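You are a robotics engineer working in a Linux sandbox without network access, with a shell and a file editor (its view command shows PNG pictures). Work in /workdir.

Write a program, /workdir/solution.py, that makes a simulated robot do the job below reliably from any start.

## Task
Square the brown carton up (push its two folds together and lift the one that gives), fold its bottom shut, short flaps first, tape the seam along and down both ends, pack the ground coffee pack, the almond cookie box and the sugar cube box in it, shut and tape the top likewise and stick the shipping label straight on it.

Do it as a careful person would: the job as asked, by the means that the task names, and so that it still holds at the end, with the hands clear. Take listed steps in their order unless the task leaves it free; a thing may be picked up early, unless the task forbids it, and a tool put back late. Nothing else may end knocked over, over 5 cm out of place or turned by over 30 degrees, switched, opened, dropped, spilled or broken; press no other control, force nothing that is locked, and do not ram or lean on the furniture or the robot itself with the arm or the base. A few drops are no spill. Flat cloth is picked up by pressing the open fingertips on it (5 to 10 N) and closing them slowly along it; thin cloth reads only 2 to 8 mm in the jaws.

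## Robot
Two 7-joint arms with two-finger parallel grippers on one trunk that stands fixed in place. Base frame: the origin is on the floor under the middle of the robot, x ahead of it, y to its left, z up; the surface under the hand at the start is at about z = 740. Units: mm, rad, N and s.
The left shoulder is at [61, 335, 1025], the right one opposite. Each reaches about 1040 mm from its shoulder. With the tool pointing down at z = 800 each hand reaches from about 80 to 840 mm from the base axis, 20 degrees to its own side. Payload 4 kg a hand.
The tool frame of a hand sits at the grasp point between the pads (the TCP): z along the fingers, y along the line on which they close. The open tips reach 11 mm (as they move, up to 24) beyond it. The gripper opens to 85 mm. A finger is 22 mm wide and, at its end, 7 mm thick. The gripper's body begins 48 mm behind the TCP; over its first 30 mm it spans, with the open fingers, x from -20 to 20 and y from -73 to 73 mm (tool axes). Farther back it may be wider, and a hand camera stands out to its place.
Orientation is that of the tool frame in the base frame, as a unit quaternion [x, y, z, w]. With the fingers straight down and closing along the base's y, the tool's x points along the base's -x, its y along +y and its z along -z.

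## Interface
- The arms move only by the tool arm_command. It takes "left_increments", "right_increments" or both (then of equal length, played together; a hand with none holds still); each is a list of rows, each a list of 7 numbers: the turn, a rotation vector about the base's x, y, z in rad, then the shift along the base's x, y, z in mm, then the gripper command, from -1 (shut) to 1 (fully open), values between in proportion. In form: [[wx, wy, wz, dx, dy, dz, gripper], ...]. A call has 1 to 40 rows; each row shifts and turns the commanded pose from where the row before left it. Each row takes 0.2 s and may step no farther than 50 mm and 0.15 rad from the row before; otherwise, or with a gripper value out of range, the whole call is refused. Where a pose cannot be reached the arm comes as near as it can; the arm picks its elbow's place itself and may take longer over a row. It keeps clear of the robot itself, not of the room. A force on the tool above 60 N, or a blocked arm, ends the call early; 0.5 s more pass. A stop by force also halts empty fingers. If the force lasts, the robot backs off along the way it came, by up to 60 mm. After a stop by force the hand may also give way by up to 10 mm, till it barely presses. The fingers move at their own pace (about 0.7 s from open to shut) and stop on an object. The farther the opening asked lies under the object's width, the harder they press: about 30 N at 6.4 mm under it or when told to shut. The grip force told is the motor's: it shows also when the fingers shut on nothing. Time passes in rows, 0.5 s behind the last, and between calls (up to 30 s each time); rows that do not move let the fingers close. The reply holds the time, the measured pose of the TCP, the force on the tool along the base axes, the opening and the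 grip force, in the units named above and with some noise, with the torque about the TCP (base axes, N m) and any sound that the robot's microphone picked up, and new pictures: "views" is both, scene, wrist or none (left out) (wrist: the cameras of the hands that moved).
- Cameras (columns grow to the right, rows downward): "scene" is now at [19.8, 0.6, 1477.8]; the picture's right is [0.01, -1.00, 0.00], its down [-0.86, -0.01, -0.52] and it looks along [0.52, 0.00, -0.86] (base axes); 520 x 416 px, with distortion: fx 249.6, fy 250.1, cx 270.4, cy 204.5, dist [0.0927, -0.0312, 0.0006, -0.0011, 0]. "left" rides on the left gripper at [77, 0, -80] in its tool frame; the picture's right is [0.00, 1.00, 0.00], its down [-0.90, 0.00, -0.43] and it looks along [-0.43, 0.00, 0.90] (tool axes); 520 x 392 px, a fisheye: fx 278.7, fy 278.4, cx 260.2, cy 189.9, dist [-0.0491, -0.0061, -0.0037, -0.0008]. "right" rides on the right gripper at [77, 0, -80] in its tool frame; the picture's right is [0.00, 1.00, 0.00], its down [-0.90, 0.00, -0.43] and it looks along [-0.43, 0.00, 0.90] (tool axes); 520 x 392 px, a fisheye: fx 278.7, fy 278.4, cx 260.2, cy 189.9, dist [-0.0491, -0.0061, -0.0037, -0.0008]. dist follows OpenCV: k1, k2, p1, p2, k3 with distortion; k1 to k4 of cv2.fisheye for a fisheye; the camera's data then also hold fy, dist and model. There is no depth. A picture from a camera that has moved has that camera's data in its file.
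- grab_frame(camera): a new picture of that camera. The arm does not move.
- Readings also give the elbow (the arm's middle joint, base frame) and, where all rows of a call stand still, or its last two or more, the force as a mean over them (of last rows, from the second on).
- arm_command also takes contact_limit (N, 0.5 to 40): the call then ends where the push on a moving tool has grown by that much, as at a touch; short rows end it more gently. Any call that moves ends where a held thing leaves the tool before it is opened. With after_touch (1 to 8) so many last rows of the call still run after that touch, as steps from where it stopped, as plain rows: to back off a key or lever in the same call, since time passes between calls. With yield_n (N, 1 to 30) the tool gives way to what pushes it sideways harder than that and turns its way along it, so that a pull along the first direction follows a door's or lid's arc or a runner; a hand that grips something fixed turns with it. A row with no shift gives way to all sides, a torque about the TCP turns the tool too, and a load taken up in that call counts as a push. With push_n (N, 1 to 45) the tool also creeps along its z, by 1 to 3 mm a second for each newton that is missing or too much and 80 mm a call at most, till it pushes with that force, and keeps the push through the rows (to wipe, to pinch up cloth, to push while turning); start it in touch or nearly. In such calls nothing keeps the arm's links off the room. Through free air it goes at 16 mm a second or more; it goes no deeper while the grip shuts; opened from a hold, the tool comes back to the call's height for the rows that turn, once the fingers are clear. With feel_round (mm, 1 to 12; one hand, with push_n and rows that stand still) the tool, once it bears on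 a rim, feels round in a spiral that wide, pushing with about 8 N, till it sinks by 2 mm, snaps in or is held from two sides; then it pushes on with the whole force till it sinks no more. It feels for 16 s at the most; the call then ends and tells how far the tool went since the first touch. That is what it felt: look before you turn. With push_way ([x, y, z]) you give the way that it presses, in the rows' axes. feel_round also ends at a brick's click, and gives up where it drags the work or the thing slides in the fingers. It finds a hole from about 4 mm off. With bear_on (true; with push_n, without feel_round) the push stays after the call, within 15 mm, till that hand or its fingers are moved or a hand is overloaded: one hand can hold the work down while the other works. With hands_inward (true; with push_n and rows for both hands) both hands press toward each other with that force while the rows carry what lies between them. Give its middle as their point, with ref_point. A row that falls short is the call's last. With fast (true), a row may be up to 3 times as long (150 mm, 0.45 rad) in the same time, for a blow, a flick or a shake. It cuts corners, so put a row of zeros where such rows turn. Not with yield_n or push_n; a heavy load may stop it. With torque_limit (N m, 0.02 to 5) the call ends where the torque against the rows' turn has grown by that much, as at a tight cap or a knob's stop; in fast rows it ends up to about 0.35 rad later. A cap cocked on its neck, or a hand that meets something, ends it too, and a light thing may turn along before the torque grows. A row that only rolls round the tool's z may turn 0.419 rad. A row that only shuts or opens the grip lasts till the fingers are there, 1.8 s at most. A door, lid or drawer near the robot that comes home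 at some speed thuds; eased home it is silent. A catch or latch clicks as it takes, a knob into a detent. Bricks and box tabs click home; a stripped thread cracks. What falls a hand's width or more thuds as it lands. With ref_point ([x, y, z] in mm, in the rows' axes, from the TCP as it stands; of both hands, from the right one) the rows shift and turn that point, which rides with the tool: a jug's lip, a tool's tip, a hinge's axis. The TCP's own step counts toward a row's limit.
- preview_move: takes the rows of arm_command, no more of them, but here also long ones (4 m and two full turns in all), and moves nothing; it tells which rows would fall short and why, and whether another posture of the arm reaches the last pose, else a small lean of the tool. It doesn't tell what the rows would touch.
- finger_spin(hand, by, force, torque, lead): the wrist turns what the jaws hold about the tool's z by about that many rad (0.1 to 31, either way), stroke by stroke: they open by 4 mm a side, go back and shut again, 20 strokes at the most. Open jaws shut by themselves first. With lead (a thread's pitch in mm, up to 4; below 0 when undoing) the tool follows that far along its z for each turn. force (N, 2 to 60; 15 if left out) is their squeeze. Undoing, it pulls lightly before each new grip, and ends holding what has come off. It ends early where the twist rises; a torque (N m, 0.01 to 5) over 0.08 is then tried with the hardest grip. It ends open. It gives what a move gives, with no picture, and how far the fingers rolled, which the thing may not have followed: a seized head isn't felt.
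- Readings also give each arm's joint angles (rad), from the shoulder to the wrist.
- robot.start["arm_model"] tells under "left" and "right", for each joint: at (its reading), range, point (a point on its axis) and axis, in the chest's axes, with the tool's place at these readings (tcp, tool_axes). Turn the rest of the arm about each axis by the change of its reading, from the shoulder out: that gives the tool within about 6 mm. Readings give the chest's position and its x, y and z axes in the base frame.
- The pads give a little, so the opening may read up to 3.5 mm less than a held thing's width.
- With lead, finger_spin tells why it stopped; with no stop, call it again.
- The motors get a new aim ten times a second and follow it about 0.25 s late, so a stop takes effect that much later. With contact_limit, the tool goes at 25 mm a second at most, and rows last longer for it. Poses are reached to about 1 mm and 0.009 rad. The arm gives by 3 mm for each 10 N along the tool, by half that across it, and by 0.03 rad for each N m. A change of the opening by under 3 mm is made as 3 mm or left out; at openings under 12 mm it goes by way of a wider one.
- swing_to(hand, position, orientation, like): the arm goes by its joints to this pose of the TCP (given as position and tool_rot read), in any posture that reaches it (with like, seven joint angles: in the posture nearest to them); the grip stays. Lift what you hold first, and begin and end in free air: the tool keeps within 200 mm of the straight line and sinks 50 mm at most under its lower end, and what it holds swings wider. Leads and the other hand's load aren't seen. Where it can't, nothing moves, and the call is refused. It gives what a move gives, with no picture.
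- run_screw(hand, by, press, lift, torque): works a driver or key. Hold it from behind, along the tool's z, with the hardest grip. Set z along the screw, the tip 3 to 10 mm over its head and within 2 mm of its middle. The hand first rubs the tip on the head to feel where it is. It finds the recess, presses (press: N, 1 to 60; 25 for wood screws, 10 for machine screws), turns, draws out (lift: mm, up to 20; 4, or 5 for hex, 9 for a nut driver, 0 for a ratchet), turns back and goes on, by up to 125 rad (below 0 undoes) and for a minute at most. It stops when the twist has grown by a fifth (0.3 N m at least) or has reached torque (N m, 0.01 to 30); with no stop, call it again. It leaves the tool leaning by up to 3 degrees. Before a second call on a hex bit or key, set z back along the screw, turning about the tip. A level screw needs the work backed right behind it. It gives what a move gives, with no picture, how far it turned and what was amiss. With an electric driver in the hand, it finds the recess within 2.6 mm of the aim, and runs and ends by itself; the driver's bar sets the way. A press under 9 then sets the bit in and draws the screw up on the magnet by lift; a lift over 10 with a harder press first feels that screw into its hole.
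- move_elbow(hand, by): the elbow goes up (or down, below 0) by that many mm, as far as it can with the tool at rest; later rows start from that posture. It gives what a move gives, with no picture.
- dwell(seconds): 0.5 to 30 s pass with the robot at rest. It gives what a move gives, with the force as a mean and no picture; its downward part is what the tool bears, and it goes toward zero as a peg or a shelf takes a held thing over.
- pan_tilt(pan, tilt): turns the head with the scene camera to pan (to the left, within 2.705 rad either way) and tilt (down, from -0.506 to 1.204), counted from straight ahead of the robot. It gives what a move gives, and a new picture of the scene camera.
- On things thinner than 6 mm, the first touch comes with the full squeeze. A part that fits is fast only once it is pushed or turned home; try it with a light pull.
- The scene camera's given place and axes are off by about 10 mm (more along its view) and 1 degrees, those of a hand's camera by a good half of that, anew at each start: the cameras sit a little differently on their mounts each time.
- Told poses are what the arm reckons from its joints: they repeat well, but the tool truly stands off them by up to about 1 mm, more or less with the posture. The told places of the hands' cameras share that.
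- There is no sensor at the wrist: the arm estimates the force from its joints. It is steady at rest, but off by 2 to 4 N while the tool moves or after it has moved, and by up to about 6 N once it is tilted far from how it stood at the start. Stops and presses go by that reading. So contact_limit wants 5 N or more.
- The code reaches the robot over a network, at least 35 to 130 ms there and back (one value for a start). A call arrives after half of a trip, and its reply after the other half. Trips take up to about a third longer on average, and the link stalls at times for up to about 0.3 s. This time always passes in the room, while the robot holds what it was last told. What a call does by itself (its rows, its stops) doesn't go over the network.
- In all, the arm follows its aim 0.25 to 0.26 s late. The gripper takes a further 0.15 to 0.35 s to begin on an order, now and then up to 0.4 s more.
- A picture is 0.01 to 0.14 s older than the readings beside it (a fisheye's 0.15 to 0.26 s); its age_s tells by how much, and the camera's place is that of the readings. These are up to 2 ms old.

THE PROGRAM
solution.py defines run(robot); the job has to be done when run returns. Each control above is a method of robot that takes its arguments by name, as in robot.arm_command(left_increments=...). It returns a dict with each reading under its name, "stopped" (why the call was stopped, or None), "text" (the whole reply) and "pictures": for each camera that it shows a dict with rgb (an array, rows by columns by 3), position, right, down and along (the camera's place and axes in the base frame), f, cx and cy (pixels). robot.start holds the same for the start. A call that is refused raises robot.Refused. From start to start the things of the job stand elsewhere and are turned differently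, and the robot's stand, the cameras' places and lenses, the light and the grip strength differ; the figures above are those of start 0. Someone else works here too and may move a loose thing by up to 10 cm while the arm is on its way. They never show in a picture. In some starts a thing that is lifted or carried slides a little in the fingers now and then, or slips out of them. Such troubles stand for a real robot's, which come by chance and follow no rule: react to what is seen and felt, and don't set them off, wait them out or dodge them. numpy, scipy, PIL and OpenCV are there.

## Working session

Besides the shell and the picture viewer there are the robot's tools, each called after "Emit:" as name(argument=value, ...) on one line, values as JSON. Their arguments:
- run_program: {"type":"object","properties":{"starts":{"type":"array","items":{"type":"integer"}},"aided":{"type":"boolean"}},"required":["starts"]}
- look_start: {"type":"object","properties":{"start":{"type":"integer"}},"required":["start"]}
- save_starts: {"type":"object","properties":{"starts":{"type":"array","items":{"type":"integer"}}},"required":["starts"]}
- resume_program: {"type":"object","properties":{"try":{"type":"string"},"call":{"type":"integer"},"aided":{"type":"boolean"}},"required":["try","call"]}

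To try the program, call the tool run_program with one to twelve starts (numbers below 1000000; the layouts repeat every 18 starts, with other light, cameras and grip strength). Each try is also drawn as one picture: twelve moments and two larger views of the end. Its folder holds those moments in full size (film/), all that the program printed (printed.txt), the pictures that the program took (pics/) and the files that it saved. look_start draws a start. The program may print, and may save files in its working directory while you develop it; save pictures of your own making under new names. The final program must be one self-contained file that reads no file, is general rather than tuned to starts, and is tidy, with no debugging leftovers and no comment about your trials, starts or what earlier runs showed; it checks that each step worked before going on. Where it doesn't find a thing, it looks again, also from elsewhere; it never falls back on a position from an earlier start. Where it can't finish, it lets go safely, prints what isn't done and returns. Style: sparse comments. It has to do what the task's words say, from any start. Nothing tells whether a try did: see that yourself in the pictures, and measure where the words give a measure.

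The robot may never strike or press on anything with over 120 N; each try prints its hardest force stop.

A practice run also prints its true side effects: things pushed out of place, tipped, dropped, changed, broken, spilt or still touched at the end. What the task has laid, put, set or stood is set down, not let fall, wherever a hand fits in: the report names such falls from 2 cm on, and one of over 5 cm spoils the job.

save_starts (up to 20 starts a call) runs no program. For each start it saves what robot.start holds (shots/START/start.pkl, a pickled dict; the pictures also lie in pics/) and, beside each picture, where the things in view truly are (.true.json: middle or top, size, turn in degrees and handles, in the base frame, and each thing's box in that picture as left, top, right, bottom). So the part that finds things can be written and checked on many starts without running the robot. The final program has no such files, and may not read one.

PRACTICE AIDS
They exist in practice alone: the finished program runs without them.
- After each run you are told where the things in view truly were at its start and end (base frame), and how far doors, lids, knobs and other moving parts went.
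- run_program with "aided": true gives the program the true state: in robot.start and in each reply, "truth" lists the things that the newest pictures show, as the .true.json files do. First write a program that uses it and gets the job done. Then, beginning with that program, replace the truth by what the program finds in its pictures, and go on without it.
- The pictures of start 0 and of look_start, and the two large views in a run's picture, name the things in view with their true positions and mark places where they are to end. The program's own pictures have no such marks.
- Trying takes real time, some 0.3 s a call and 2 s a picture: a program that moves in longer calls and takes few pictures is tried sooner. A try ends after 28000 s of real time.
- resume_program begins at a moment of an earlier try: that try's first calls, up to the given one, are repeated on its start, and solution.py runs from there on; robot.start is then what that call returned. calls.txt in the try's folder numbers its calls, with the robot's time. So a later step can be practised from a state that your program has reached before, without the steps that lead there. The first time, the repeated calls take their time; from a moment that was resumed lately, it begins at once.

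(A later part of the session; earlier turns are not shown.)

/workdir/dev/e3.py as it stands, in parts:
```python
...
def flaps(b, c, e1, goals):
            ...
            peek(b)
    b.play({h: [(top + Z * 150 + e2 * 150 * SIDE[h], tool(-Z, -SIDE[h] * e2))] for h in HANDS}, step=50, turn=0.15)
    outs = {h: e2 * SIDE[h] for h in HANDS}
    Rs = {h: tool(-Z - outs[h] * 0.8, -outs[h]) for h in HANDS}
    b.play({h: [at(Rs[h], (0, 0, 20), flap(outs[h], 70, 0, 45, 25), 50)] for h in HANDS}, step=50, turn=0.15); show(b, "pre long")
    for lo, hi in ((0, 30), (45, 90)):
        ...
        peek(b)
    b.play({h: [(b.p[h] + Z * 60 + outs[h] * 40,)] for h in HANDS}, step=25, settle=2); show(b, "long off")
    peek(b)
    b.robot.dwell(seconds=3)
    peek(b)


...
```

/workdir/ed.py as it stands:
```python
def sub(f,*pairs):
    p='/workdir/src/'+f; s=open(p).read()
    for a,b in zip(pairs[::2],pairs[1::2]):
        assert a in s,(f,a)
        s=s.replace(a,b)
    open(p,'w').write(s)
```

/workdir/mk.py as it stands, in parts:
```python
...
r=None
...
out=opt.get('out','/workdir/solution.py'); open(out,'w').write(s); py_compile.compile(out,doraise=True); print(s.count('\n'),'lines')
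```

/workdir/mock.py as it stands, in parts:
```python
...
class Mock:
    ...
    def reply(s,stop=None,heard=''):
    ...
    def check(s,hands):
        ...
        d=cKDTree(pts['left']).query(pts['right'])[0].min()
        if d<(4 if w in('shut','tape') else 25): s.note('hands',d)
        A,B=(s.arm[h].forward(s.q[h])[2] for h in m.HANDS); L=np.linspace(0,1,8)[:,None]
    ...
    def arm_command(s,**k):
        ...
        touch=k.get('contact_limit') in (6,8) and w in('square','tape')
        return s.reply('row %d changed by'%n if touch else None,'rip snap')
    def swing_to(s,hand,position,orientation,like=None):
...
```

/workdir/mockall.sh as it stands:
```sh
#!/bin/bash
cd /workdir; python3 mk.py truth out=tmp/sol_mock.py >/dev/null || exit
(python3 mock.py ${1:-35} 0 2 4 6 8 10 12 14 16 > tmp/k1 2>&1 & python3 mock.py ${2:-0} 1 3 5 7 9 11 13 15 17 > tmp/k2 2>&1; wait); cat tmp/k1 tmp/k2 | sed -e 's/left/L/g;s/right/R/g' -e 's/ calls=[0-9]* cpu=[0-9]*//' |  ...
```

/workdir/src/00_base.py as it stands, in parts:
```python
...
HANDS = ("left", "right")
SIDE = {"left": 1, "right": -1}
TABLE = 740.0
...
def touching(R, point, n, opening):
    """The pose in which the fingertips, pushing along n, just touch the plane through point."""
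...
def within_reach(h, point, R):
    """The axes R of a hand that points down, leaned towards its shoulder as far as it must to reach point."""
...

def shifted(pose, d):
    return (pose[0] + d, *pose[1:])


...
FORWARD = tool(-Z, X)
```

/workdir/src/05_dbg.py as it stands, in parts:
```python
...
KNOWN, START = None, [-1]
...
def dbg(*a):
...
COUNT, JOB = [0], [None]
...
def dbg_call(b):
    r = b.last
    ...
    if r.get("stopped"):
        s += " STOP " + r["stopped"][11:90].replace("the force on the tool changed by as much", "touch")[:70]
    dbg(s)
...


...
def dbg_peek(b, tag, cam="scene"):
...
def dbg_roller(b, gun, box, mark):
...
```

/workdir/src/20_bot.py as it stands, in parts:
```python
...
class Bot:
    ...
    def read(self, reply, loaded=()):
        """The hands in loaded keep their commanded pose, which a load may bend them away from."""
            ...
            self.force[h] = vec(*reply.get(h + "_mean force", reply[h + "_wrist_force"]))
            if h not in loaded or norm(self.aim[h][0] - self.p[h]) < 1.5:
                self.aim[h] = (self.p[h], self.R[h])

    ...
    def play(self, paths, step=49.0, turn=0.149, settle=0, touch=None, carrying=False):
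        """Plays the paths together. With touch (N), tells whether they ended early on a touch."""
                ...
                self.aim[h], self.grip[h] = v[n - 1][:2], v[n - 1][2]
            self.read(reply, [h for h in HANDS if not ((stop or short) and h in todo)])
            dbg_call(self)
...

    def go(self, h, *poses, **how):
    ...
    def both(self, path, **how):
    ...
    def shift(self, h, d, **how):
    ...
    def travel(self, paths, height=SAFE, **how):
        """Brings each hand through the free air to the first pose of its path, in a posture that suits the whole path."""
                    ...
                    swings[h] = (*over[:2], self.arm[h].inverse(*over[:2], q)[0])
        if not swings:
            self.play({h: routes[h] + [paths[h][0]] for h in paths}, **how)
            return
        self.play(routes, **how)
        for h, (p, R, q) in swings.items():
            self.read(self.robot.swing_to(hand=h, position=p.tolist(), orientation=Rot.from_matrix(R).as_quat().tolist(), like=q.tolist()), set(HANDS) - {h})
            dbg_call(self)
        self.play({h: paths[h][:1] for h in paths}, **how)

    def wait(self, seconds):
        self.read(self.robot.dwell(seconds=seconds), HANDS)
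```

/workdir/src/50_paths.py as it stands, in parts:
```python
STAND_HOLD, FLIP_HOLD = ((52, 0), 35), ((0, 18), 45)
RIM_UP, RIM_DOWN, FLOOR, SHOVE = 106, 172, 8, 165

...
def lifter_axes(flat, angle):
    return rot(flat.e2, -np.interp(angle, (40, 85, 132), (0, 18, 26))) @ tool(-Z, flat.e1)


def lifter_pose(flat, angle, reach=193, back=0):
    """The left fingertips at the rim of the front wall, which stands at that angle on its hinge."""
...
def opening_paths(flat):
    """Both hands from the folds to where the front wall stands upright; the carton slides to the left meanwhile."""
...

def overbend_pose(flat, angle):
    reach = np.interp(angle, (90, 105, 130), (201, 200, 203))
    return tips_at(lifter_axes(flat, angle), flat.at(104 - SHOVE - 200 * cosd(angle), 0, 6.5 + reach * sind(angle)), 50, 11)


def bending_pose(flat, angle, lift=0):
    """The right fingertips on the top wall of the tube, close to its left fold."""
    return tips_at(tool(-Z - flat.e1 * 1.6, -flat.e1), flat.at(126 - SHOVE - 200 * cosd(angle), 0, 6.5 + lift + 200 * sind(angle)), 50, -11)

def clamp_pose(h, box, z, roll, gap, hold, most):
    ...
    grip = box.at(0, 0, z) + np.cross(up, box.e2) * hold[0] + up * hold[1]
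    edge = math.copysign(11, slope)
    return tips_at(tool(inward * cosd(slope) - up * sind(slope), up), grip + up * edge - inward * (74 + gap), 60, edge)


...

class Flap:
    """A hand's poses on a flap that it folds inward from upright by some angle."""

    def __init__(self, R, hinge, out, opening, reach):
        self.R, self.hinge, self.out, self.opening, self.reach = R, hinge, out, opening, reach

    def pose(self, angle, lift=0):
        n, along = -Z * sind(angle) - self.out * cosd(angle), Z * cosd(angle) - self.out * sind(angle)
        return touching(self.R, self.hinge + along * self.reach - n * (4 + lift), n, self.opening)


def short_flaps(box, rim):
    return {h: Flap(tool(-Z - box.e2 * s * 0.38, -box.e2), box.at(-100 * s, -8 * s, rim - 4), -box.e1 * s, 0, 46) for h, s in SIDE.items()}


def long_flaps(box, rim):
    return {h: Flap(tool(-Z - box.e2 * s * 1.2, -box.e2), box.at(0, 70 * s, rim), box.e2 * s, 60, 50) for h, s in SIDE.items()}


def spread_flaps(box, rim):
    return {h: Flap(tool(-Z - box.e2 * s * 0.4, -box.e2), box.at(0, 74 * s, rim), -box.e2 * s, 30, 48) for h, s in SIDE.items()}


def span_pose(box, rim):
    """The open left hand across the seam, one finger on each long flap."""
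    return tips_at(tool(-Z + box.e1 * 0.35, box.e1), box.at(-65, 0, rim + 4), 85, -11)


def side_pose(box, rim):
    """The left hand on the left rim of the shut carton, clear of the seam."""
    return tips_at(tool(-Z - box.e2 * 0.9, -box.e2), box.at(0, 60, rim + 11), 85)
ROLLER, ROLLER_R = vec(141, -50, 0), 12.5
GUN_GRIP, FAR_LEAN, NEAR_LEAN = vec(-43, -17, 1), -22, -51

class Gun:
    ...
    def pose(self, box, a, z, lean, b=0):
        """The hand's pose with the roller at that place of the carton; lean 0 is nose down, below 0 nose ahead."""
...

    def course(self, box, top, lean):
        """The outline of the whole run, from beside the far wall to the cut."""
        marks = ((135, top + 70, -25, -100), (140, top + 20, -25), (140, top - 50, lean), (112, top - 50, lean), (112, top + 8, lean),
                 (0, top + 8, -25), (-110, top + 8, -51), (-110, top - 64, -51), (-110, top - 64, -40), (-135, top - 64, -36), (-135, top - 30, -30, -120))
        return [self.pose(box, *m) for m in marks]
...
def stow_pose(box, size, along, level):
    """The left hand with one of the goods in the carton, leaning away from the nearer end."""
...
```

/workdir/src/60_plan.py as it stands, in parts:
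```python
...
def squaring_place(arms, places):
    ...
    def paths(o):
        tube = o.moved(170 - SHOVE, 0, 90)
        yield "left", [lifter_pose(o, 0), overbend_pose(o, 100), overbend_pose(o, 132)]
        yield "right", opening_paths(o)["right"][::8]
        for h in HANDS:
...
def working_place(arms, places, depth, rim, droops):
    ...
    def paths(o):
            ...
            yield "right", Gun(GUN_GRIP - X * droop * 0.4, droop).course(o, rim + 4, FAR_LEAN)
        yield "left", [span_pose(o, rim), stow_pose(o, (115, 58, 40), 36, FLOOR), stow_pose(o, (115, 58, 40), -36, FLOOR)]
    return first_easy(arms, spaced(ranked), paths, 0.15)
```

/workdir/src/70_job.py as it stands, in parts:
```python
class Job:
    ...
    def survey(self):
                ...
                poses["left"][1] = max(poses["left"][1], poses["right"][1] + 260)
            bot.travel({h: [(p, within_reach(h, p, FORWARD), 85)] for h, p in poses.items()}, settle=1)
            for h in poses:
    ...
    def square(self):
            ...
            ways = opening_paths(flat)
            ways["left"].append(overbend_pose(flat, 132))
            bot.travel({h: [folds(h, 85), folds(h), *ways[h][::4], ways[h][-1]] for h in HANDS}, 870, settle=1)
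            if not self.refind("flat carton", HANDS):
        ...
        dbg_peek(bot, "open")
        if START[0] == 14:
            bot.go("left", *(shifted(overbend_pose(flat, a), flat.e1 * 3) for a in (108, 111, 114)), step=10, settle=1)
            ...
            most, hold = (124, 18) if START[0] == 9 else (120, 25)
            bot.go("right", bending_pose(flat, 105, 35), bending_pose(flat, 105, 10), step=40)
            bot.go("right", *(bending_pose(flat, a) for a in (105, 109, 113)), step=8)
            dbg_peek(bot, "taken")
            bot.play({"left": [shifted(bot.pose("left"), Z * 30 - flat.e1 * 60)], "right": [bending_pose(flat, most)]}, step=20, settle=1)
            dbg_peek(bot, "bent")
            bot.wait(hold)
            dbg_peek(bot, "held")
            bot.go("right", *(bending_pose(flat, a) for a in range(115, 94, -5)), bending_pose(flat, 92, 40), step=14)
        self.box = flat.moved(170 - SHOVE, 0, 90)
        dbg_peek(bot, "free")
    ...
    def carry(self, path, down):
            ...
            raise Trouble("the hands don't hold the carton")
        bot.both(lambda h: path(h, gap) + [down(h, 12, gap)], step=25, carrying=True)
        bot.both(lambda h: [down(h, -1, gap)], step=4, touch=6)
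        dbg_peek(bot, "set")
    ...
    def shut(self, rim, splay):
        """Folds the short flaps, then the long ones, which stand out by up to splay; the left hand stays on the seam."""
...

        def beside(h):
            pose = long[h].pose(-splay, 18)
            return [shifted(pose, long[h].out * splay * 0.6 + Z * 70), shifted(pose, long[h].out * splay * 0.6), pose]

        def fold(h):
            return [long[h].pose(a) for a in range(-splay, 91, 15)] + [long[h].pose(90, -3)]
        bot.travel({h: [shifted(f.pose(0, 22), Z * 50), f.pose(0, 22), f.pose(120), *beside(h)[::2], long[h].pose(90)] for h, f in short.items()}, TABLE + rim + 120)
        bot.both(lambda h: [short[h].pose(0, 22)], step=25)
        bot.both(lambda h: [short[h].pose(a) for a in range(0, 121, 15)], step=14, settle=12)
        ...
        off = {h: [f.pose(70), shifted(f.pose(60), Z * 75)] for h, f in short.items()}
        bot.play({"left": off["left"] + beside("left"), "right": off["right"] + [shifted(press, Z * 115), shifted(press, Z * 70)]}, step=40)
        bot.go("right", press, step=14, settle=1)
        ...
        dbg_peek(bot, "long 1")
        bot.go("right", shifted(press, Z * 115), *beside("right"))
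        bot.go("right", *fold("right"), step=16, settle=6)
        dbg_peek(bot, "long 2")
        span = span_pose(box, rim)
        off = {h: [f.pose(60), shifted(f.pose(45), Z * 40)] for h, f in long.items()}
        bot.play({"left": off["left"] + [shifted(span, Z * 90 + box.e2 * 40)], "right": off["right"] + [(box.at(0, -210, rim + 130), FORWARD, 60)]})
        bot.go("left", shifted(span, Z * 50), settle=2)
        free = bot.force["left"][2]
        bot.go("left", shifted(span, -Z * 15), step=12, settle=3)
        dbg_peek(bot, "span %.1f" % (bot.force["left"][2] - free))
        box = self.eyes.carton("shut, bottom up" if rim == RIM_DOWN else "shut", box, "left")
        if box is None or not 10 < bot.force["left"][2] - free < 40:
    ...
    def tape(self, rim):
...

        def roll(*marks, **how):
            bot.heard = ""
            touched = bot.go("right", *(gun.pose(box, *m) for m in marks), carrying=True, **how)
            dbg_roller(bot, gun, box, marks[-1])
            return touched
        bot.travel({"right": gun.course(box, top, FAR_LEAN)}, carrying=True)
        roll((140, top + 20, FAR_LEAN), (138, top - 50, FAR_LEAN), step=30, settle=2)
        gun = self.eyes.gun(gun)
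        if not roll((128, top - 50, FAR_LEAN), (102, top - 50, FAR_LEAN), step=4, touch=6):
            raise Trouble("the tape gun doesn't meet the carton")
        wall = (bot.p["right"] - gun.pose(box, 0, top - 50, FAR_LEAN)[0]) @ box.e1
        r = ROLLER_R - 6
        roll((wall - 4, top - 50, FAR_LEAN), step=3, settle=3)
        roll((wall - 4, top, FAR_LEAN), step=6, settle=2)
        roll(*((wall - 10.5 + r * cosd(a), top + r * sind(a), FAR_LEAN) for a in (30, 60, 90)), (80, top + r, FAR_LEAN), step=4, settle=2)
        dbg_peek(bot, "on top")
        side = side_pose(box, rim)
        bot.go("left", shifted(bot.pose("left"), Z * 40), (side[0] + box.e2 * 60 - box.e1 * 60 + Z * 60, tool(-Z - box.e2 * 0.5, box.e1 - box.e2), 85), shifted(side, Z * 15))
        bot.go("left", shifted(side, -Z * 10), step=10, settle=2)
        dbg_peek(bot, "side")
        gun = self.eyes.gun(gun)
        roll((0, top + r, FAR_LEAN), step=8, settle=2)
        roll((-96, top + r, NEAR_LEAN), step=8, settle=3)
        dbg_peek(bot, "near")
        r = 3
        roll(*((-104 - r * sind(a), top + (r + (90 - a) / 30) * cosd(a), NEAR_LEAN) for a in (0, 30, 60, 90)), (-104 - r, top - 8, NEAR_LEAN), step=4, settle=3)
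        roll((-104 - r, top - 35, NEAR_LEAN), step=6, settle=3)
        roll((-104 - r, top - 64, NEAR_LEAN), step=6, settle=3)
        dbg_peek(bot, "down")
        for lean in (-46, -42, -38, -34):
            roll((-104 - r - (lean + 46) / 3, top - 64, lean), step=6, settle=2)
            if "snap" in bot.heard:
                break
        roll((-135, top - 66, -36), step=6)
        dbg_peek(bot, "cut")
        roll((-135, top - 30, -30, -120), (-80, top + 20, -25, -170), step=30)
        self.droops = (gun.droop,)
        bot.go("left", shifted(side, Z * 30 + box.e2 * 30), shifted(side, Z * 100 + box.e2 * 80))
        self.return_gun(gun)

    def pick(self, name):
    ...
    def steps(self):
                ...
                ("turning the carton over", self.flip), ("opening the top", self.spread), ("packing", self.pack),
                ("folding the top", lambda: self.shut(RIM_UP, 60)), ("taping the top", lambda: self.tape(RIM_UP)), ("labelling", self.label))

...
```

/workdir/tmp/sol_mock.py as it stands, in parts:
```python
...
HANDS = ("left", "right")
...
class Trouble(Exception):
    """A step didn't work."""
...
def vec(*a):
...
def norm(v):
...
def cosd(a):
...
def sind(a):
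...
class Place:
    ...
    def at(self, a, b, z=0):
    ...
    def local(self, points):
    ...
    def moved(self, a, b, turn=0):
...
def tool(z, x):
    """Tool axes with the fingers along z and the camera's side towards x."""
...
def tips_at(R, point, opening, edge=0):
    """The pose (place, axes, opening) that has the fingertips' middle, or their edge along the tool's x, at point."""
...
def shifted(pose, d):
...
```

```bash
cd /workdir && python3 - <<'E'
from ed import sub
import re
p='/workdir/src/70_job.py'; s=open(p).read()
a=s.index('        if START[0] == 14:'); b=s.index('        self.box = flat.moved(170 - SHOVE')
s=s[:a]+'''        bot.go("right", bending_pose(flat, 105, 35), bending_pose(flat, 105, 10), step=40)
        bot.go("right", *(bending_pose(flat, a) for a in (105, 109, 114)), step=8)
        dbg_peek(bot, "taken")
        bot.play({"left": [shifted(bot.pose("left"), Z * 30 - flat.e1 * 60)], "right": [bending_pose(flat, a) for a in (120, 125, 129)]}, step=20, settle=1)
        dbg_peek(bot, "bent")
        bot.wait(12)
        bot.go("right", *(bending_pose(flat, a) for a in range(125, 99, -5)), bending_pose(flat, 94, 8), bending_pose(flat, 92, 45), step=14)
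'''+s[b:]
a=s.index('        def roll(*marks'); b=s.index('        self.droops = (gun.droop,)')
s=s[:a]+'''        def roll(*marks, **how):
            """Returns how far the roller is held off its last mark, along the carton's axes."""
            bot.go("right", *(gun.pose(box, *m) for m in marks), carrying=True, **how)
            dbg_roller(bot, gun, box, marks[-1])
            return box.local(gun.roller(bot.p["right"], bot.R["right"])) - (marks[-1][0], 0, marks[-1][1])

        def lay(where, *marks, **how):
            bot.heard = ""
            give = roll(*marks, settle=2, **how)
            if "rip" not in bot.heard:
                dbg("   NO RIP", where)
            return give
        bot.travel({"right": gun.course(box, top, FAR_LEAN)}, carrying=True)
        roll((140, top + 20, FAR_LEAN), (130, top - 50, FAR_LEAN), step=30, settle=2)
        gun = self.eyes.gun(gun)
        far = 108
        for _ in range(4):
            give = roll((far, top - 50, FAR_LEAN), step=4, settle=2)[0]
            if give > 6.5:
                break
            far -= min(8.5 - give, 7)
        else:
            raise Trouble("the tape gun doesn't meet the carton")
        lay("up the far end", (far, top - 3, FAR_LEAN), step=6)
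        over = top + 6
        give = lay("onto the top", (far, top, FAR_LEAN), (far - 2, top + 4, FAR_LEAN), (far - 6, over, FAR_LEAN), (80, over, FAR_LEAN), step=4)[2]
        over += np.clip(give - 4, -4, 4)
        roll((78, over, FAR_LEAN))
        dbg_peek(bot, "on top", "left")
        side = side_pose(box, rim)
        bot.go("left", shifted(bot.pose("left"), Z * 40), (side[0] + box.e2 * 40 - box.e1 * 60 + Z * 60, tool(-Z - box.e2 * 0.5, -box.e1 - box.e2), 85), shifted(side, Z * 15))
        bot.go("left", shifted(side, -Z * 10), step=10, settle=2)
        dbg_peek(bot, "side", "left")
        gun = self.eyes.gun(gun)
        lay("along the seam", (0, over, FAR_LEAN), step=8)
        lay("along the seam", (-96, over, NEAR_LEAN), step=8)
        dbg_peek(bot, "near")
        near = -106
        give = -roll((-102, over - 1, NEAR_LEAN), (near, top, NEAR_LEAN), (near, top - 10, NEAR_LEAN), step=3, settle=2)[0]
        near += np.clip(6 - give, -4, 6)
        lay("down the near end", (near, top - 12, NEAR_LEAN), (near, top - 35, NEAR_LEAN), step=5)
        lay("down the near end", (near, top - 64, NEAR_LEAN), step=5)
        dbg_peek(bot, "down")
        for lean in (-46, -42, -38, -34):
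            roll((near - (lean + 50) / 3, top - 64, lean), step=6, settle=2)
            if "snap" in bot.heard:
                break
        else:
            dbg("   NO SNAP")
        roll((-135, top - 66, -36), step=6)
        dbg_peek(bot, "cut")
        roll((-135, top - 30, -30, -120), (-80, top + 20, -25, -170), step=30)
'''+s[b:]
open(p,'w').write(s)
sub('70_job.py','''        bot.go("left", shifted(span, -Z * 15), step=12, settle=3)
''','''        bot.go("left", shifted(span, -Z * 15), step=12, settle=3)
        bot.shift("left", Z * np.clip((bot.force["left"][2] - free - 24) / 2, -8, 5), settle=3)
''','shifted(span, Z * 90 + box.e2 * 40)','(span[0] + Z * 90 + box.e2 * 40, tool(-Z, -box.e1 - box.e2), 85)',
'''step=25, carrying=True)
        bot.both(lambda h: [down(h, -1, gap)], step=4, touch=6)''','''step=25, settle=2)
        dbg_peek(bot, "over")
        bot.both(lambda h: [down(h, -2, gap)], step=4, settle=1)''',
'''            ways["left"].append(overbend_pose(flat, 132))
''','',
'*ways[h][::4], ways[h][-1]]','*ways[h][::4], ways[h][-1]]')
sub('50_paths.py','''def overbend_pose(flat, angle):
    reach = np.interp(angle, (90, 105, 130), (201, 200, 203))
    return tips_at(lifter_axes(flat, angle), flat.at(104 - SHOVE - 200 * cosd(angle), 0, 6.5 + reach * sind(angle)), 50, 11)


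''','','''    return tips_at(tool(-Z - flat.e1 * 1.6, -flat.e1), flat.at(126 - SHOVE - 200 * cosd(angle), 0, 6.5 + lift + 200 * sind(angle)), 50, -11)''',
'''    along = np.interp(angle, (105, 114, 122, 129), (121, 128, 128, 120)) - SHOVE - 200 * cosd(angle)
    return tips_at(tool(-Z - flat.e1 * 1.6, -flat.e1), flat.at(along, 0, 6.5 + lift + 200 * sind(angle)), 50, -11)''',
'np.interp(angle, (40, 85, 132), (0, 18, 26))','np.interp(angle, (40, 85), (0, 20))',
'''    edge = math.copysign(11, slope)
''','''    edge = math.copysign(11, slope)
    gap *= 1 + 3 * sind(slope)**2 * (gap < 0)
''',
'tips_at(tool(-Z + box.e1 * 0.35, box.e1), box.at(-65, 0, rim + 4), 85, -11)','tips_at(tool(-Z, -box.e1), box.at(-50, 0, rim + 4), 85)',
'vec(-43, -17, 1), -22, -51','vec(-43, -17, 1), -12, -51',
'''    def course(''','''    def roller(self, p, R):
        return p + R @ self.R.T @ (ROLLER - self.p)

    def course(''','(0, top + 8, -25)','(0, top + 8, lean)')
sub('60_plan.py','[lifter_pose(o, 0), overbend_pose(o, 100), overbend_pose(o, 132)]','opening_paths(o)["left"][::8]',
'opening_paths(o)["right"][::8]','opening_paths(o)["right"][::8] + [bending_pose(o, 100, 30), bending_pose(o, 129)]')
sub('20_bot.py','''if h not in loaded or norm(self.aim[h][0] - self.p[h]) < 1.5:''','if h not in loaded:',
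'''            self.read(reply, [h for h in HANDS if not ((stop or short) and h in todo)])''','''            self.read(reply, () if stop else [h for h in HANDS if not (short and h in todo)])''',
'''        if not swings:
            self.play({h: routes[h] + [paths[h][0]] for h in paths}, **how)
            return
        self.play(routes, **how)
''','''        if swings:
            self.play(routes, **how)
''','''        self.play({h: paths[h][:1] for h in paths}, **how)
''','''        self.play({h: ([] if swings else routes[h]) + [paths[h][0]] for h in paths}, **how)
        self.aim.update({h: (self.p[h], self.R[h]) for h in paths})
''')
sub('05_dbg.py','''r["stopped"][11:90].replace("the force on the tool changed by as much", "touch")[:70]''','''r["stopped"][11:].replace("the force on the tool changed by as much as was asked; the commanded pose now lies on the row's line, as far along as the tool got", "touch")''')
s=open('/workdir/mock.py').read()
s=s.replace("""        return s.reply('row %d changed by'%n if touch else None,'rip snap')""","""        r=s.reply('row %d changed by'%n if touch else None,'rip snap')
        job=m.JOB[0]
        if w=='tape' and abs(s.p['right'][2]-s.p['left'][2]-140)<40: r['right_position']=list(s.p['right']+job.box.e1*7)
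        return r""")
open('/workdir/mock.py','w').write(s)
E
./mockall.sh
```

```text
start 0 t=501 stanR2 carrL!2 stanR1 retuR0 flipL!3 carrL1 spreL!2 labeL!2 labeL!2 
     square:928 hands 14; square:929 hands 15; stand:972 hands 18; carry:968 R limit [6] 0; stand:976 R UNR [6] -7
start 2 t=490 survL3 slidL1 carrR1 spreL!2 pickL1 labeL!2 
     square:928 hands 14; square:929 hands 15; carry:968 L limit [4] 0; pick:1138 L label -2; shut:1011 L UNR [4] -146
start 4 t=488 carrL1 carrR1 flipL!3 carrL1 spreL!2 pickL1 
     square:928 hands 14; square:929 hands 15; shut:1021 L limit [7] 0; shut:1021 L UNR [7] -0; shut:1021 L UNR [6 7] -4
start 6 t=490 survR3 carrL1 tapeR0 carrL0 carrR1 spreL1 pickL1 packL2 labeL!3 
     square:928 hands 14; square:929 hands 15; shut:1022 L UNR [4] -42; shut:1024 L limit [4] 0; pick:1134 L UNR [4 6] -499
start 8 t=476 carrL1 carrR1 spreL!3 labeL!3 
     slide:896 L almond cookie box -5; slide:897 L almond cookie box 2; square:928 hands 14; square:929 hands 15; spread:992 hands 10
start 10 t=481 shutL!4 spreL!3 labeL!3 
     square:928 hands 14; square:929 hands 15; shut:1005 L limit [6] 0; spread:992 hands 10
start 12 t=463 survR3 carrL1 labeL!2 
     square:928 hands 14; square:929 hands 15; shut:1022 L UNR [4] -65; shut:1022 L UNR [4 6] -94; shut:1024 L UNR [4] -64
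start 14 t=482 carrL1 carrR1 flipL!3 carrL1 spreL!2 labeL!3 
     square:928 hands 14; square:929 hands 15; shut:1021 L limit [7] 0; shut:1021 L UNR [7] -0; shut:1021 L UNR [6 7] -4
start 16 t=480 survR3 carrL2 carrR1 carrL1 spreL!2 labeL!2 
     square:928 hands 14; square:929 hands 15
start 1 t=491 survR3 carrL2 tapeR2 retuR1 carrL1 spreL!2 tapeR1 retuR1 labeL!2 
     square:928 hands 14; square:929 hands 15
start 3 t=486 carrL1 tapeR3 retuR1 carrL0 carrR1 spreL!2 tapeR1 retuR0 labeL!2 
     square:928 hands 14; square:929 hands 15
start 5 t=484 shutL!3 tapeR1 retuR1 carrL1 spreL2 pickL1 tapeR1 retuR1 labeL2 
     square:928 hands 14; square:929 hands 15; spread:992 hands 10; pick:1137 L label -2; pick:1138 L label -9
start 7 t=489 survR3 carrL2 carrR1 tapeR2 retuR1 carrL1 spreL!2 tapeR0 labeL!3 
     square:928 hands 14; square:929 hands 15
start 9 t=456 tapeR1 retuR1 carrL1 carrR0 spreL1 tapeR1 
     square:928 hands 14; square:929 hands 15; pick:1138 L label 1
start 11 t=480 carrL1 tapeR2 retuR1 carrL0 carrR1 spreL!2 tapeR1 retuR0 labeL!3 
     square:928 hands 14; square:929 hands 15
start 13 t=451 tapeR2 retuR1 spreL!2 tapeR1 
     square:928 hands 14; square:929 hands 15; label:1178 L UNR [6] -25
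start 15 t=481 carrL1 carrR1 tapeR1 retuR1 carrL0 carrR1 spreL!2 packL1 tapeR1 labeL!2 
     square:919 R tape gun 4; square:926 R tape gun 4; square:928 hands 14; square:929 hands 15; pick:1134 L UNR [4] -123
start 17 t=495 survR3 carrL1 carrR1 tapeR2 retuR1 carrL1 carrR1 spreL!2 tapeR1 retuR1 labeL!2 
     square:928 hands 14; square:929 hands 15
```

```bash
cd /workdir && for n in 6 12 2 4; do grep -h "try\|^== [3-9]" tmp/mock$n/log.txt | cut -c1-70 | awk 'NR<=14' | tr '\n' ';' | cut -c1-600; echo; done; grep -n "shut:1005\|shut:1021\|shut:102[0-4]" -A1 tmp/mock14/log.txt | grep "q " | cut -c1-70
```

```text
   try 474 -180 -90 cost 31 ease 0.50;   try 474 -180 -90 cost 0 ease 0.50;   try 510 -220 14 cost 65 ease 0.38;== 3 folding the bottom  call 35 t=100 box 510 -220 13.7;== 4 taping the bottom  call 47 t=132 box 510 -220 13.7;== 5 turning the carton over  call 76 t=200 box 510 -220 13.7;   try 490 -180 24 cost 130 ease 0.50;== 6 opening the top  call 88 t=234 box 490 -180 24.3;== 7 packing  call 95 t=255 box 490 -180 24.3;== 8 folding the top  call 133 t=329 box 490 -180 24.3;== 9 taping the top  call 145 t=363 box 490 -180 24.3;

   try 501 -234 -84 cost 21 ease 0.50;   try 501 -234 -84 cost 1 ease 0.50;   try 460 -260 13 cost 8 ease 0.39;== 3 folding the bottom  call 35 t=100 box 460 -260 13.4;== 4 taping the bottom  call 47 t=133 box 460 -260 13.4;== 5 turning the carton over  call 74 t=197 box 460 -260 13.4;   try 470 -260 16 cost 13 ease 0.50;== 6 opening the top  call 83 t=226 box 470 -260 16.4;== 7 packing  call 88 t=243 box 470 -260 16.4;== 8 folding the top  call 122 t=307 box 470 -260 16.4;== 9 taping the top  call 134 t=341 box 470 -260 16.4;

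   try 461 -11 -96 cost 50 ease 0.50;   try 461 -11 -96 cost 26 ease 0.50;   try 420 -140 34 cost 13 ease 0.34;== 3 folding the bottom  call 35 t=101 box 420 -140 33.7;== 4 taping the bottom  call 47 t=133 box 420 -140 33.7;== 5 turning the carton over  call 74 t=198 box 420 -140 33.7;   try 420 -130 39 cost 14 ease 0.50;== 6 opening the top  call 85 t=234 box 420 -130 38.7;== 7 packing  call 92 t=259 box 420 -130 38.7;== 8 folding the top  call 128 t=331 box 420 -130 38.7;== 9 taping the top  call 140 t=365 box 420 -130 38.7;

   try 406 -86 -84 cost 18 ease 0.50;   try 406 -86 -84 cost 1 ease 0.50;   try 470 -210 19 cost 0 ease 0.39;== 3 folding the bottom  call 36 t=96 box 470 -210 19.0;== 4 taping the bottom  call 48 t=128 box 470 -210 19.0;== 5 turning the carton over  call 75 t=192 box 470 -210 19.0;   try 470 -210 23 cost 0 ease 0.50;== 6 opening the top  call 88 t=238 box 470 -210 22.9;== 7 packing  call 95 t=263 box 470 -210 22.9;== 8 folding the top  call 131 t=338 box 470 -210 22.9;== 9 taping the top  call 143 t=372 box 470 -210 22.9;

69-        q 0.56,1.06,-1.62,1.16,-1.85,-1.49,2.61 e375,148,1237 g0 | 
85-        q 0.71,1.22,-1.92,0.65,-1.52,-2.04,3.05 e367,84,1174 g0 | -
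87-        q 0.80,1.26,-1.84,0.49,-1.49,-1.97,3.05 e348,53,1159 g0 | -
89-        q 0.72,1.36,-1.82,0.68,-1.51,-1.89,3.05 e377,68,1118 g0 | -
272-        q 0.59,0.94,-1.20,1.26,1.05,1.16,-0.57 e346,151,1276 g0 | 
288-        q 0.65,1.07,-1.16,0.83,0.94,1.64,0.56 e357,117,1233 g0 | -
290-        q 0.74,1.20,-1.21,0.65,1.07,1.67,1.40 e355,76,1184 g0 | -0
292-        q 0.70,1.26,-1.20,0.76,1.09,1.55,1.35 e373,81,1157 g0 | -0
```

```bash
cd /workdir && python3 - <<'E'
from ed import sub
sub('70_job.py','''        bot.travel({h: [shifted(f.pose(0, 22), Z * 50), f.pose(0, 22), f.pose(120), *beside(h)[::2], long[h].pose(90)] for h, f in short.items()}, TABLE + rim + 120)
''','''        span, side = span_pose(box, rim), side_pose(box, rim)
        onto = [reaching("left", (span[0] + Z * 85 + box.e2 * 40, tool(-Z, -box.e1 - box.e2), 85)), reaching("left", shifted(span, Z * 55))]
        ways = {h: [shifted(f.pose(0, 22), Z * 50), f.pose(0, 22), f.pose(120), *beside(h)[::2], long[h].pose(90)] for h, f in short.items()}
        ways["left"] += [*onto, span, side]
        bot.travel(ways, TABLE + rim + 120)
''','''        span = span_pose(box, rim)
        off''','''        off''','''off["left"] + [(span[0] + Z * 90 + box.e2 * 40, tool(-Z, -box.e1 - box.e2), 85)]''','''off["left"] + onto[:1]''',
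'''        bot.go("left", shifted(span, Z * 50), settle=2)
''','''        bot.go("left", onto[1], settle=2)
''','''bot.go("left", shifted(span, -Z * 15), step=12, settle=3)''','''bot.go("left", shifted(span, Z * 20), shifted(span, -Z * 15), step=12, settle=3)''',
'''bot.go("left", shifted(bot.pose("left"), Z * 40), (side[0]''','''bot.go("left", shifted(span_pose(box, rim), Z * 12), (side[0]''',
'[(p, within_reach(h, p, FORWARD), 85)]','[reaching(h, (p, FORWARD, 85))]')
sub('00_base.py','''def shifted(''','''def reaching(h, pose):
    return pose[0], within_reach(h, pose[0], pose[1]), pose[2]


def shifted(''')
s=open('/workdir/mock.py').read()
s=s.replace("(4 if w in('shut','tape') else 25)","(4 if w in('shut','tape') else 12 if w=='square' else 20)")
open('/workdir/mock.py','w').write(s)
E
./mockall.sh | grep -B1 "^  "; grep -n "spread:99" -A1 tmp/mock8/log.txt | head -12 | cut -c1-150
```

```text
start 0 t=495 stanR2 carrL!2 stanR1 shutL!3 retuR0 spreL!3 shutL0 labeL!3 
     stand:976 hands 18; carry:972 R limit [6] 0; stand:980 R UNR [6] -7; stand:980 R limit [6] 0; spread:996 hands 10
start 2 t=490 survL3 slidL1 carrR1 spreL!2 pickL1 labeL!2 
     carry:972 L limit [4] 0; pick:1145 L label -2; shut:1019 L UNR [4] -146; shut:1022 L UNR [4] -70; shut:1022 L limit [4] 0
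start 4 t=486 carrL1 carrR1 shutL!3 spreL!3 pickL1 
     spread:996 hands 10; label:1191 L UNR [4] -35; label:1191 L UNR [4 5] -8; label:1191 L UNR [5] -74; label:1191 L UNR [5 7] -85
start 6 t=488 survR3 carrL1 tapeR0 carrR1 spreL1 pickL1 packL2 labeL!3 
     pick:1141 L UNR [4 6] -499; pick:1141 L leaflet -57; pick:1144 L UNR [4 6] -471; pick:1144 L leaflet -69; pick:1145 L UNR [4 6] -510
start 8 t=476 carrL1 carrR1 spreL!3 labeL!3 
     slide:900 L almond cookie box -5; slide:901 L almond cookie box 2; spread:996 hands 10; shut:1019 L limit [4] 0; shut:1019 L UNR [4] -13
start 10 t=484 shutL!4 spreL!3 shutL0 labeL!3 
     shut:1013 L limit [6] 0; spread:996 hands 10
--
start 14 t=483 carrL1 carrR1 shutL!3 spreL!3 shutL0 labeL!3 
     spread:996 hands 10
--
start 5 t=484 shutL!3 tapeR1 retuR1 carrL1 spreL2 pickL1 tapeR1 retuR1 labeL2 
     spread:996 hands 10; pick:1144 L label -2; pick:1145 L label -9
--
start 9 t=457 tapeR1 retuR1 carrL1 carrR0 spreL1 tapeR1 
     pick:1145 L label 1
--
start 13 t=451 tapeR2 retuR1 spreL!2 tapeR1 
     label:1185 L UNR [6] -25
start 15 t=481 carrL1 carrR1 tapeR1 retuR1 carrL0 carrR1 spreL!2 packL1 tapeR1 labeL!2 
     square:923 R tape gun 4; square:930 R tape gun 4; pick:1141 L UNR [4] -123; pick:1141 L UNR [4 6] -318; pick:1141 L leaflet -35
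184:#85 spread:991 t=232 |l 365,-104,976 F0,0,0 w30 |r 475,-296,976 F0,0,0 w30 heard=rip snap
185-        q 1.17,0.35,0.32,1.75,2.88,-0.69,-2.81 e123,197,1419 g0 | -0.58,0.58,-0.72,1.52,0.03,1.33,-1.14 e247,-461,1378 g0
186:#86 spread:992 t=234 |l 390,-147,916 F0,0,0 w30 |r 450,-253,916 F0,0,0 w30 heard=rip snap
187-        q 1.12,0.53,0.27,1.68,2.81,-0.59,-2.76 e158,139,1387 g0 | -0.52,0.61,-0.71,1.72,0.04,1.09,-1.20 e262,-453,1373 g0
188:#87 spread:993 t=238 |l 355,-87,881 F0,0,0 w30 |r 485,-313,881 F0,0,0 w30 heard=rip snap
189-        q 1.07,0.46,0.20,1.95,2.76,-0.38,-2.67 e154,167,1401 g0 | -0.57,0.73,-0.66,1.62,0.10,1.12,-1.10 e289,-486,1342 g0
190:#88 spread:995 t=240 |l 373,-119,997 F0,0,0 w30 |r 467,-281,997 F0,0,0 w30 heard=rip snap
191-        q 1.18,0.36,0.33,1.66,2.89,-0.77,-2.83 e123,192,1417 g0 | -0.57,0.54,-0.74,1.52,0.00,1.36,-1.16 e235,-451,1388 g0
--
193:#89 spread:996 t=243 |l 373,-119,1090 F0,0,0 w30 |r 390,-217,1057 F0,0,0 w85 heard=rip snap
194-        q 1.20,0.30,0.37,1.45,2.94,-1.05,-2.89 e111,215,1426 g0 | -1.09,-0.02,-1.32,1.85,-0.09,1.11,0.32 e44,-321,1445 g0
195:#90 spread:996 t=252 |l 430,70,1090 F0,0,0 w30 |r 390,-217,1057 F0,0,0 w85
```

```bash
cd /workdir && python3 - <<'E'
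from ed import sub
p='/workdir/src/50_paths.py'; s=open(p).read()
a=s.index('class Flap:'); b=s.index('def span_pose')
s=s[:a]+'''class Flap:
    """A hand's poses on a flap that it bends by some angle from upright, away from out. The hand leans to its own side."""

    def __init__(self, h, box, hinge, out, opening, reach, leans):
        self.side, self.across, self.hinge, self.out, self.opening, self.reach, self.leans = SIDE[h], box.e2, hinge, out, opening, reach, leans

    def pose(self, angle, lift=0):
        R = tool(-Z - self.across * self.side * np.interp(angle, (-45, 15), self.leans), -self.across)
        n, along = -Z * sind(angle) - self.out * cosd(angle), Z * cosd(angle) - self.out * sind(angle)
        return touching(R, self.hinge + along * self.reach - n * (4 + lift), n, self.opening)

    def approach(self, splay):
        """The way to the outer face of a flap that stands out by up to splay."""
        pose = self.pose(-splay, 18 - splay / 6)
        return [shifted(pose, self.out * splay * 0.45 + Z * 70), shifted(pose, self.out * splay * 0.45), pose]


def short_flaps(box, rim):
    return {h: Flap(h, box, box.at(-100 * s, -8 * s, rim - 4), -box.e1 * s, 0, 46, (0.38, 0.38)) for h, s in SIDE.items()}


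def long_flaps(box, rim):
    return {h: Flap(h, box, box.at(0, 70 * s, rim), box.e2 * s, 60, 50, (0.75, 1.2)) for h, s in SIDE.items()}


def spread_flaps(box, rim):
    return {h: Flap(h, box, box.at(0, 74 * s, rim), -box.e2 * s, 30, 48, (0.4, 0.4)) for h, s in SIDE.items()}


'''+s[b:]
s=s.replace('RIM_UP, RIM_DOWN, FLOOR, SHOVE = 106, 172, 8, 165','RIM_UP, RIM_DOWN, FLOOR, SHOVE, SPLAY = 106, 172, 8, 165, 60')
open(p,'w').write(s)
sub('70_job.py','''        def beside(h):
            pose = long[h].pose(-splay, 18)
            return [shifted(pose, long[h].out * splay * 0.6 + Z * 70), shifted(pose, long[h].out * splay * 0.6), pose]

''','','*beside(h)[::2]','*long[h].approach(splay)','beside("left")','long["left"].approach(splay)','*beside("right")','*long["right"].approach(splay)','self.shut(RIM_UP, 60)','self.shut(RIM_UP, SPLAY)')
sub('60_plan.py','''        yield "left", [span_pose(o, rim), stow_pose(o, (115, 58, 40), 36, FLOOR), stow_pose(o, (115, 58, 40), -36, FLOOR)]''',
'''        yield "left", [*long_flaps(o, rim)["left"].approach(SPLAY * (rim == RIM_UP)), span_pose(o, rim)]''')
p='/workdir/src/20_bot.py'; s=open(p).read()
a=s.index('        if swings:\n'); b=s.index('    def wait(')
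s=s[:a]+'''        if swings:
            self.play({h: routes[h][:1] for h in paths}, **how)
            for h in sorted(paths, key=lambda h: -norm(paths[h][0][0] - self.p[OTHER[h]])):
                if routes[h][1:]:
                    self.go(h, *routes[h][1:], **how)
                if h in swings:
                    p, R, q = swings[h]
                    self.read(self.robot.swing_to(hand=h, position=p.tolist(), orientation=Rot.from_matrix(R).as_quat().tolist(), like=q.tolist()), [OTHER[h]])
                    dbg_call(self)
        self.play({h: ([] if swings else routes[h]) + [paths[h][0]] for h in paths}, **how)
        self.aim.update({h: (self.p[h], self.R[h]) for h in paths})

'''+s[b:]
open(p,'w').write(s)
sub('00_base.py','SIDE = {"left": 1, "right": -1}','SIDE, OTHER = {"left": 1, "right": -1}, {"left": "right", "right": "left"}')
E
./mockall.sh | grep -B1 "^  "; python3 mk.py truth
```

```text
start 0 t=499 stanR2 carrL!2 stanR1 shutL!3 retuR0 spreL!3 labeL!2 
     stand:986 hands 18; carry:982 R limit [6] 0; stand:990 R UNR [6] -7
start 2 t=504 survL3 slidL1 flipL!2 carrR1 carrL1 spreL!2 pickL1 shutL1 
     carry:982 L limit [4] 0; pick:1151 L label -2; label:1184 L limit [2] 0; label:1191 L limit [2] 0; label:1192 L limit [2] 0
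start 4 t=488 carrR1 carrL1 shutL!3 spreL!3 pickL1 
     label:1197 L UNR [4] -35; label:1197 L UNR [4 5] -9; label:1197 L UNR [5] -71; label:1197 L UNR [5 7] -85; label:1200 L UNR [5 7] -47
start 6 t=501 survR3 carrL1 tapeR0 carrR1 spreL1 pickL1 packL2 labeL!3 
     pick:1147 L UNR [4 6] -499; pick:1147 L leaflet -57; pick:1150 L UNR [4 6] -471; pick:1150 L leaflet -69; pick:1151 L UNR [4 6] -510
start 8 t=477 carrR1 carrL1 spreL!3 labeL!3 
     slide:910 L almond cookie box -5; slide:911 L almond cookie box 2
start 10 t=482 shutL!4 spreL!3 labeL!3 
     shut:1019 L limit [6] 0
--
start 5 t=491 shutL!3 tapeR1 retuR1 carrL1 spreL2 pickL1 tapeR1 retuR1 labeL2 
     pick:1150 L label -2; pick:1151 L label -9
--
start 9 t=464 tapeR1 retuR1 carrR0 carrL1 spreL1 tapeR1 
     pick:1151 L label 1
--
start 13 t=456 tapeR2 retuR1 spreL!2 shutL0 tapeR1 
     label:1191 L UNR [6] -25; label:1192 L limit [6] 0
start 15 t=486 carrR1 carrL1 tapeR1 retuR1 carrR1 carrL0 spreL!2 packL1 tapeR1 labeL!2 
     square:933 R tape gun 4; square:940 R tape gun 4; pick:1147 L UNR [4] -123; pick:1147 L UNR [4 6] -318; pick:1147 L leaflet -35
1242 lines
```

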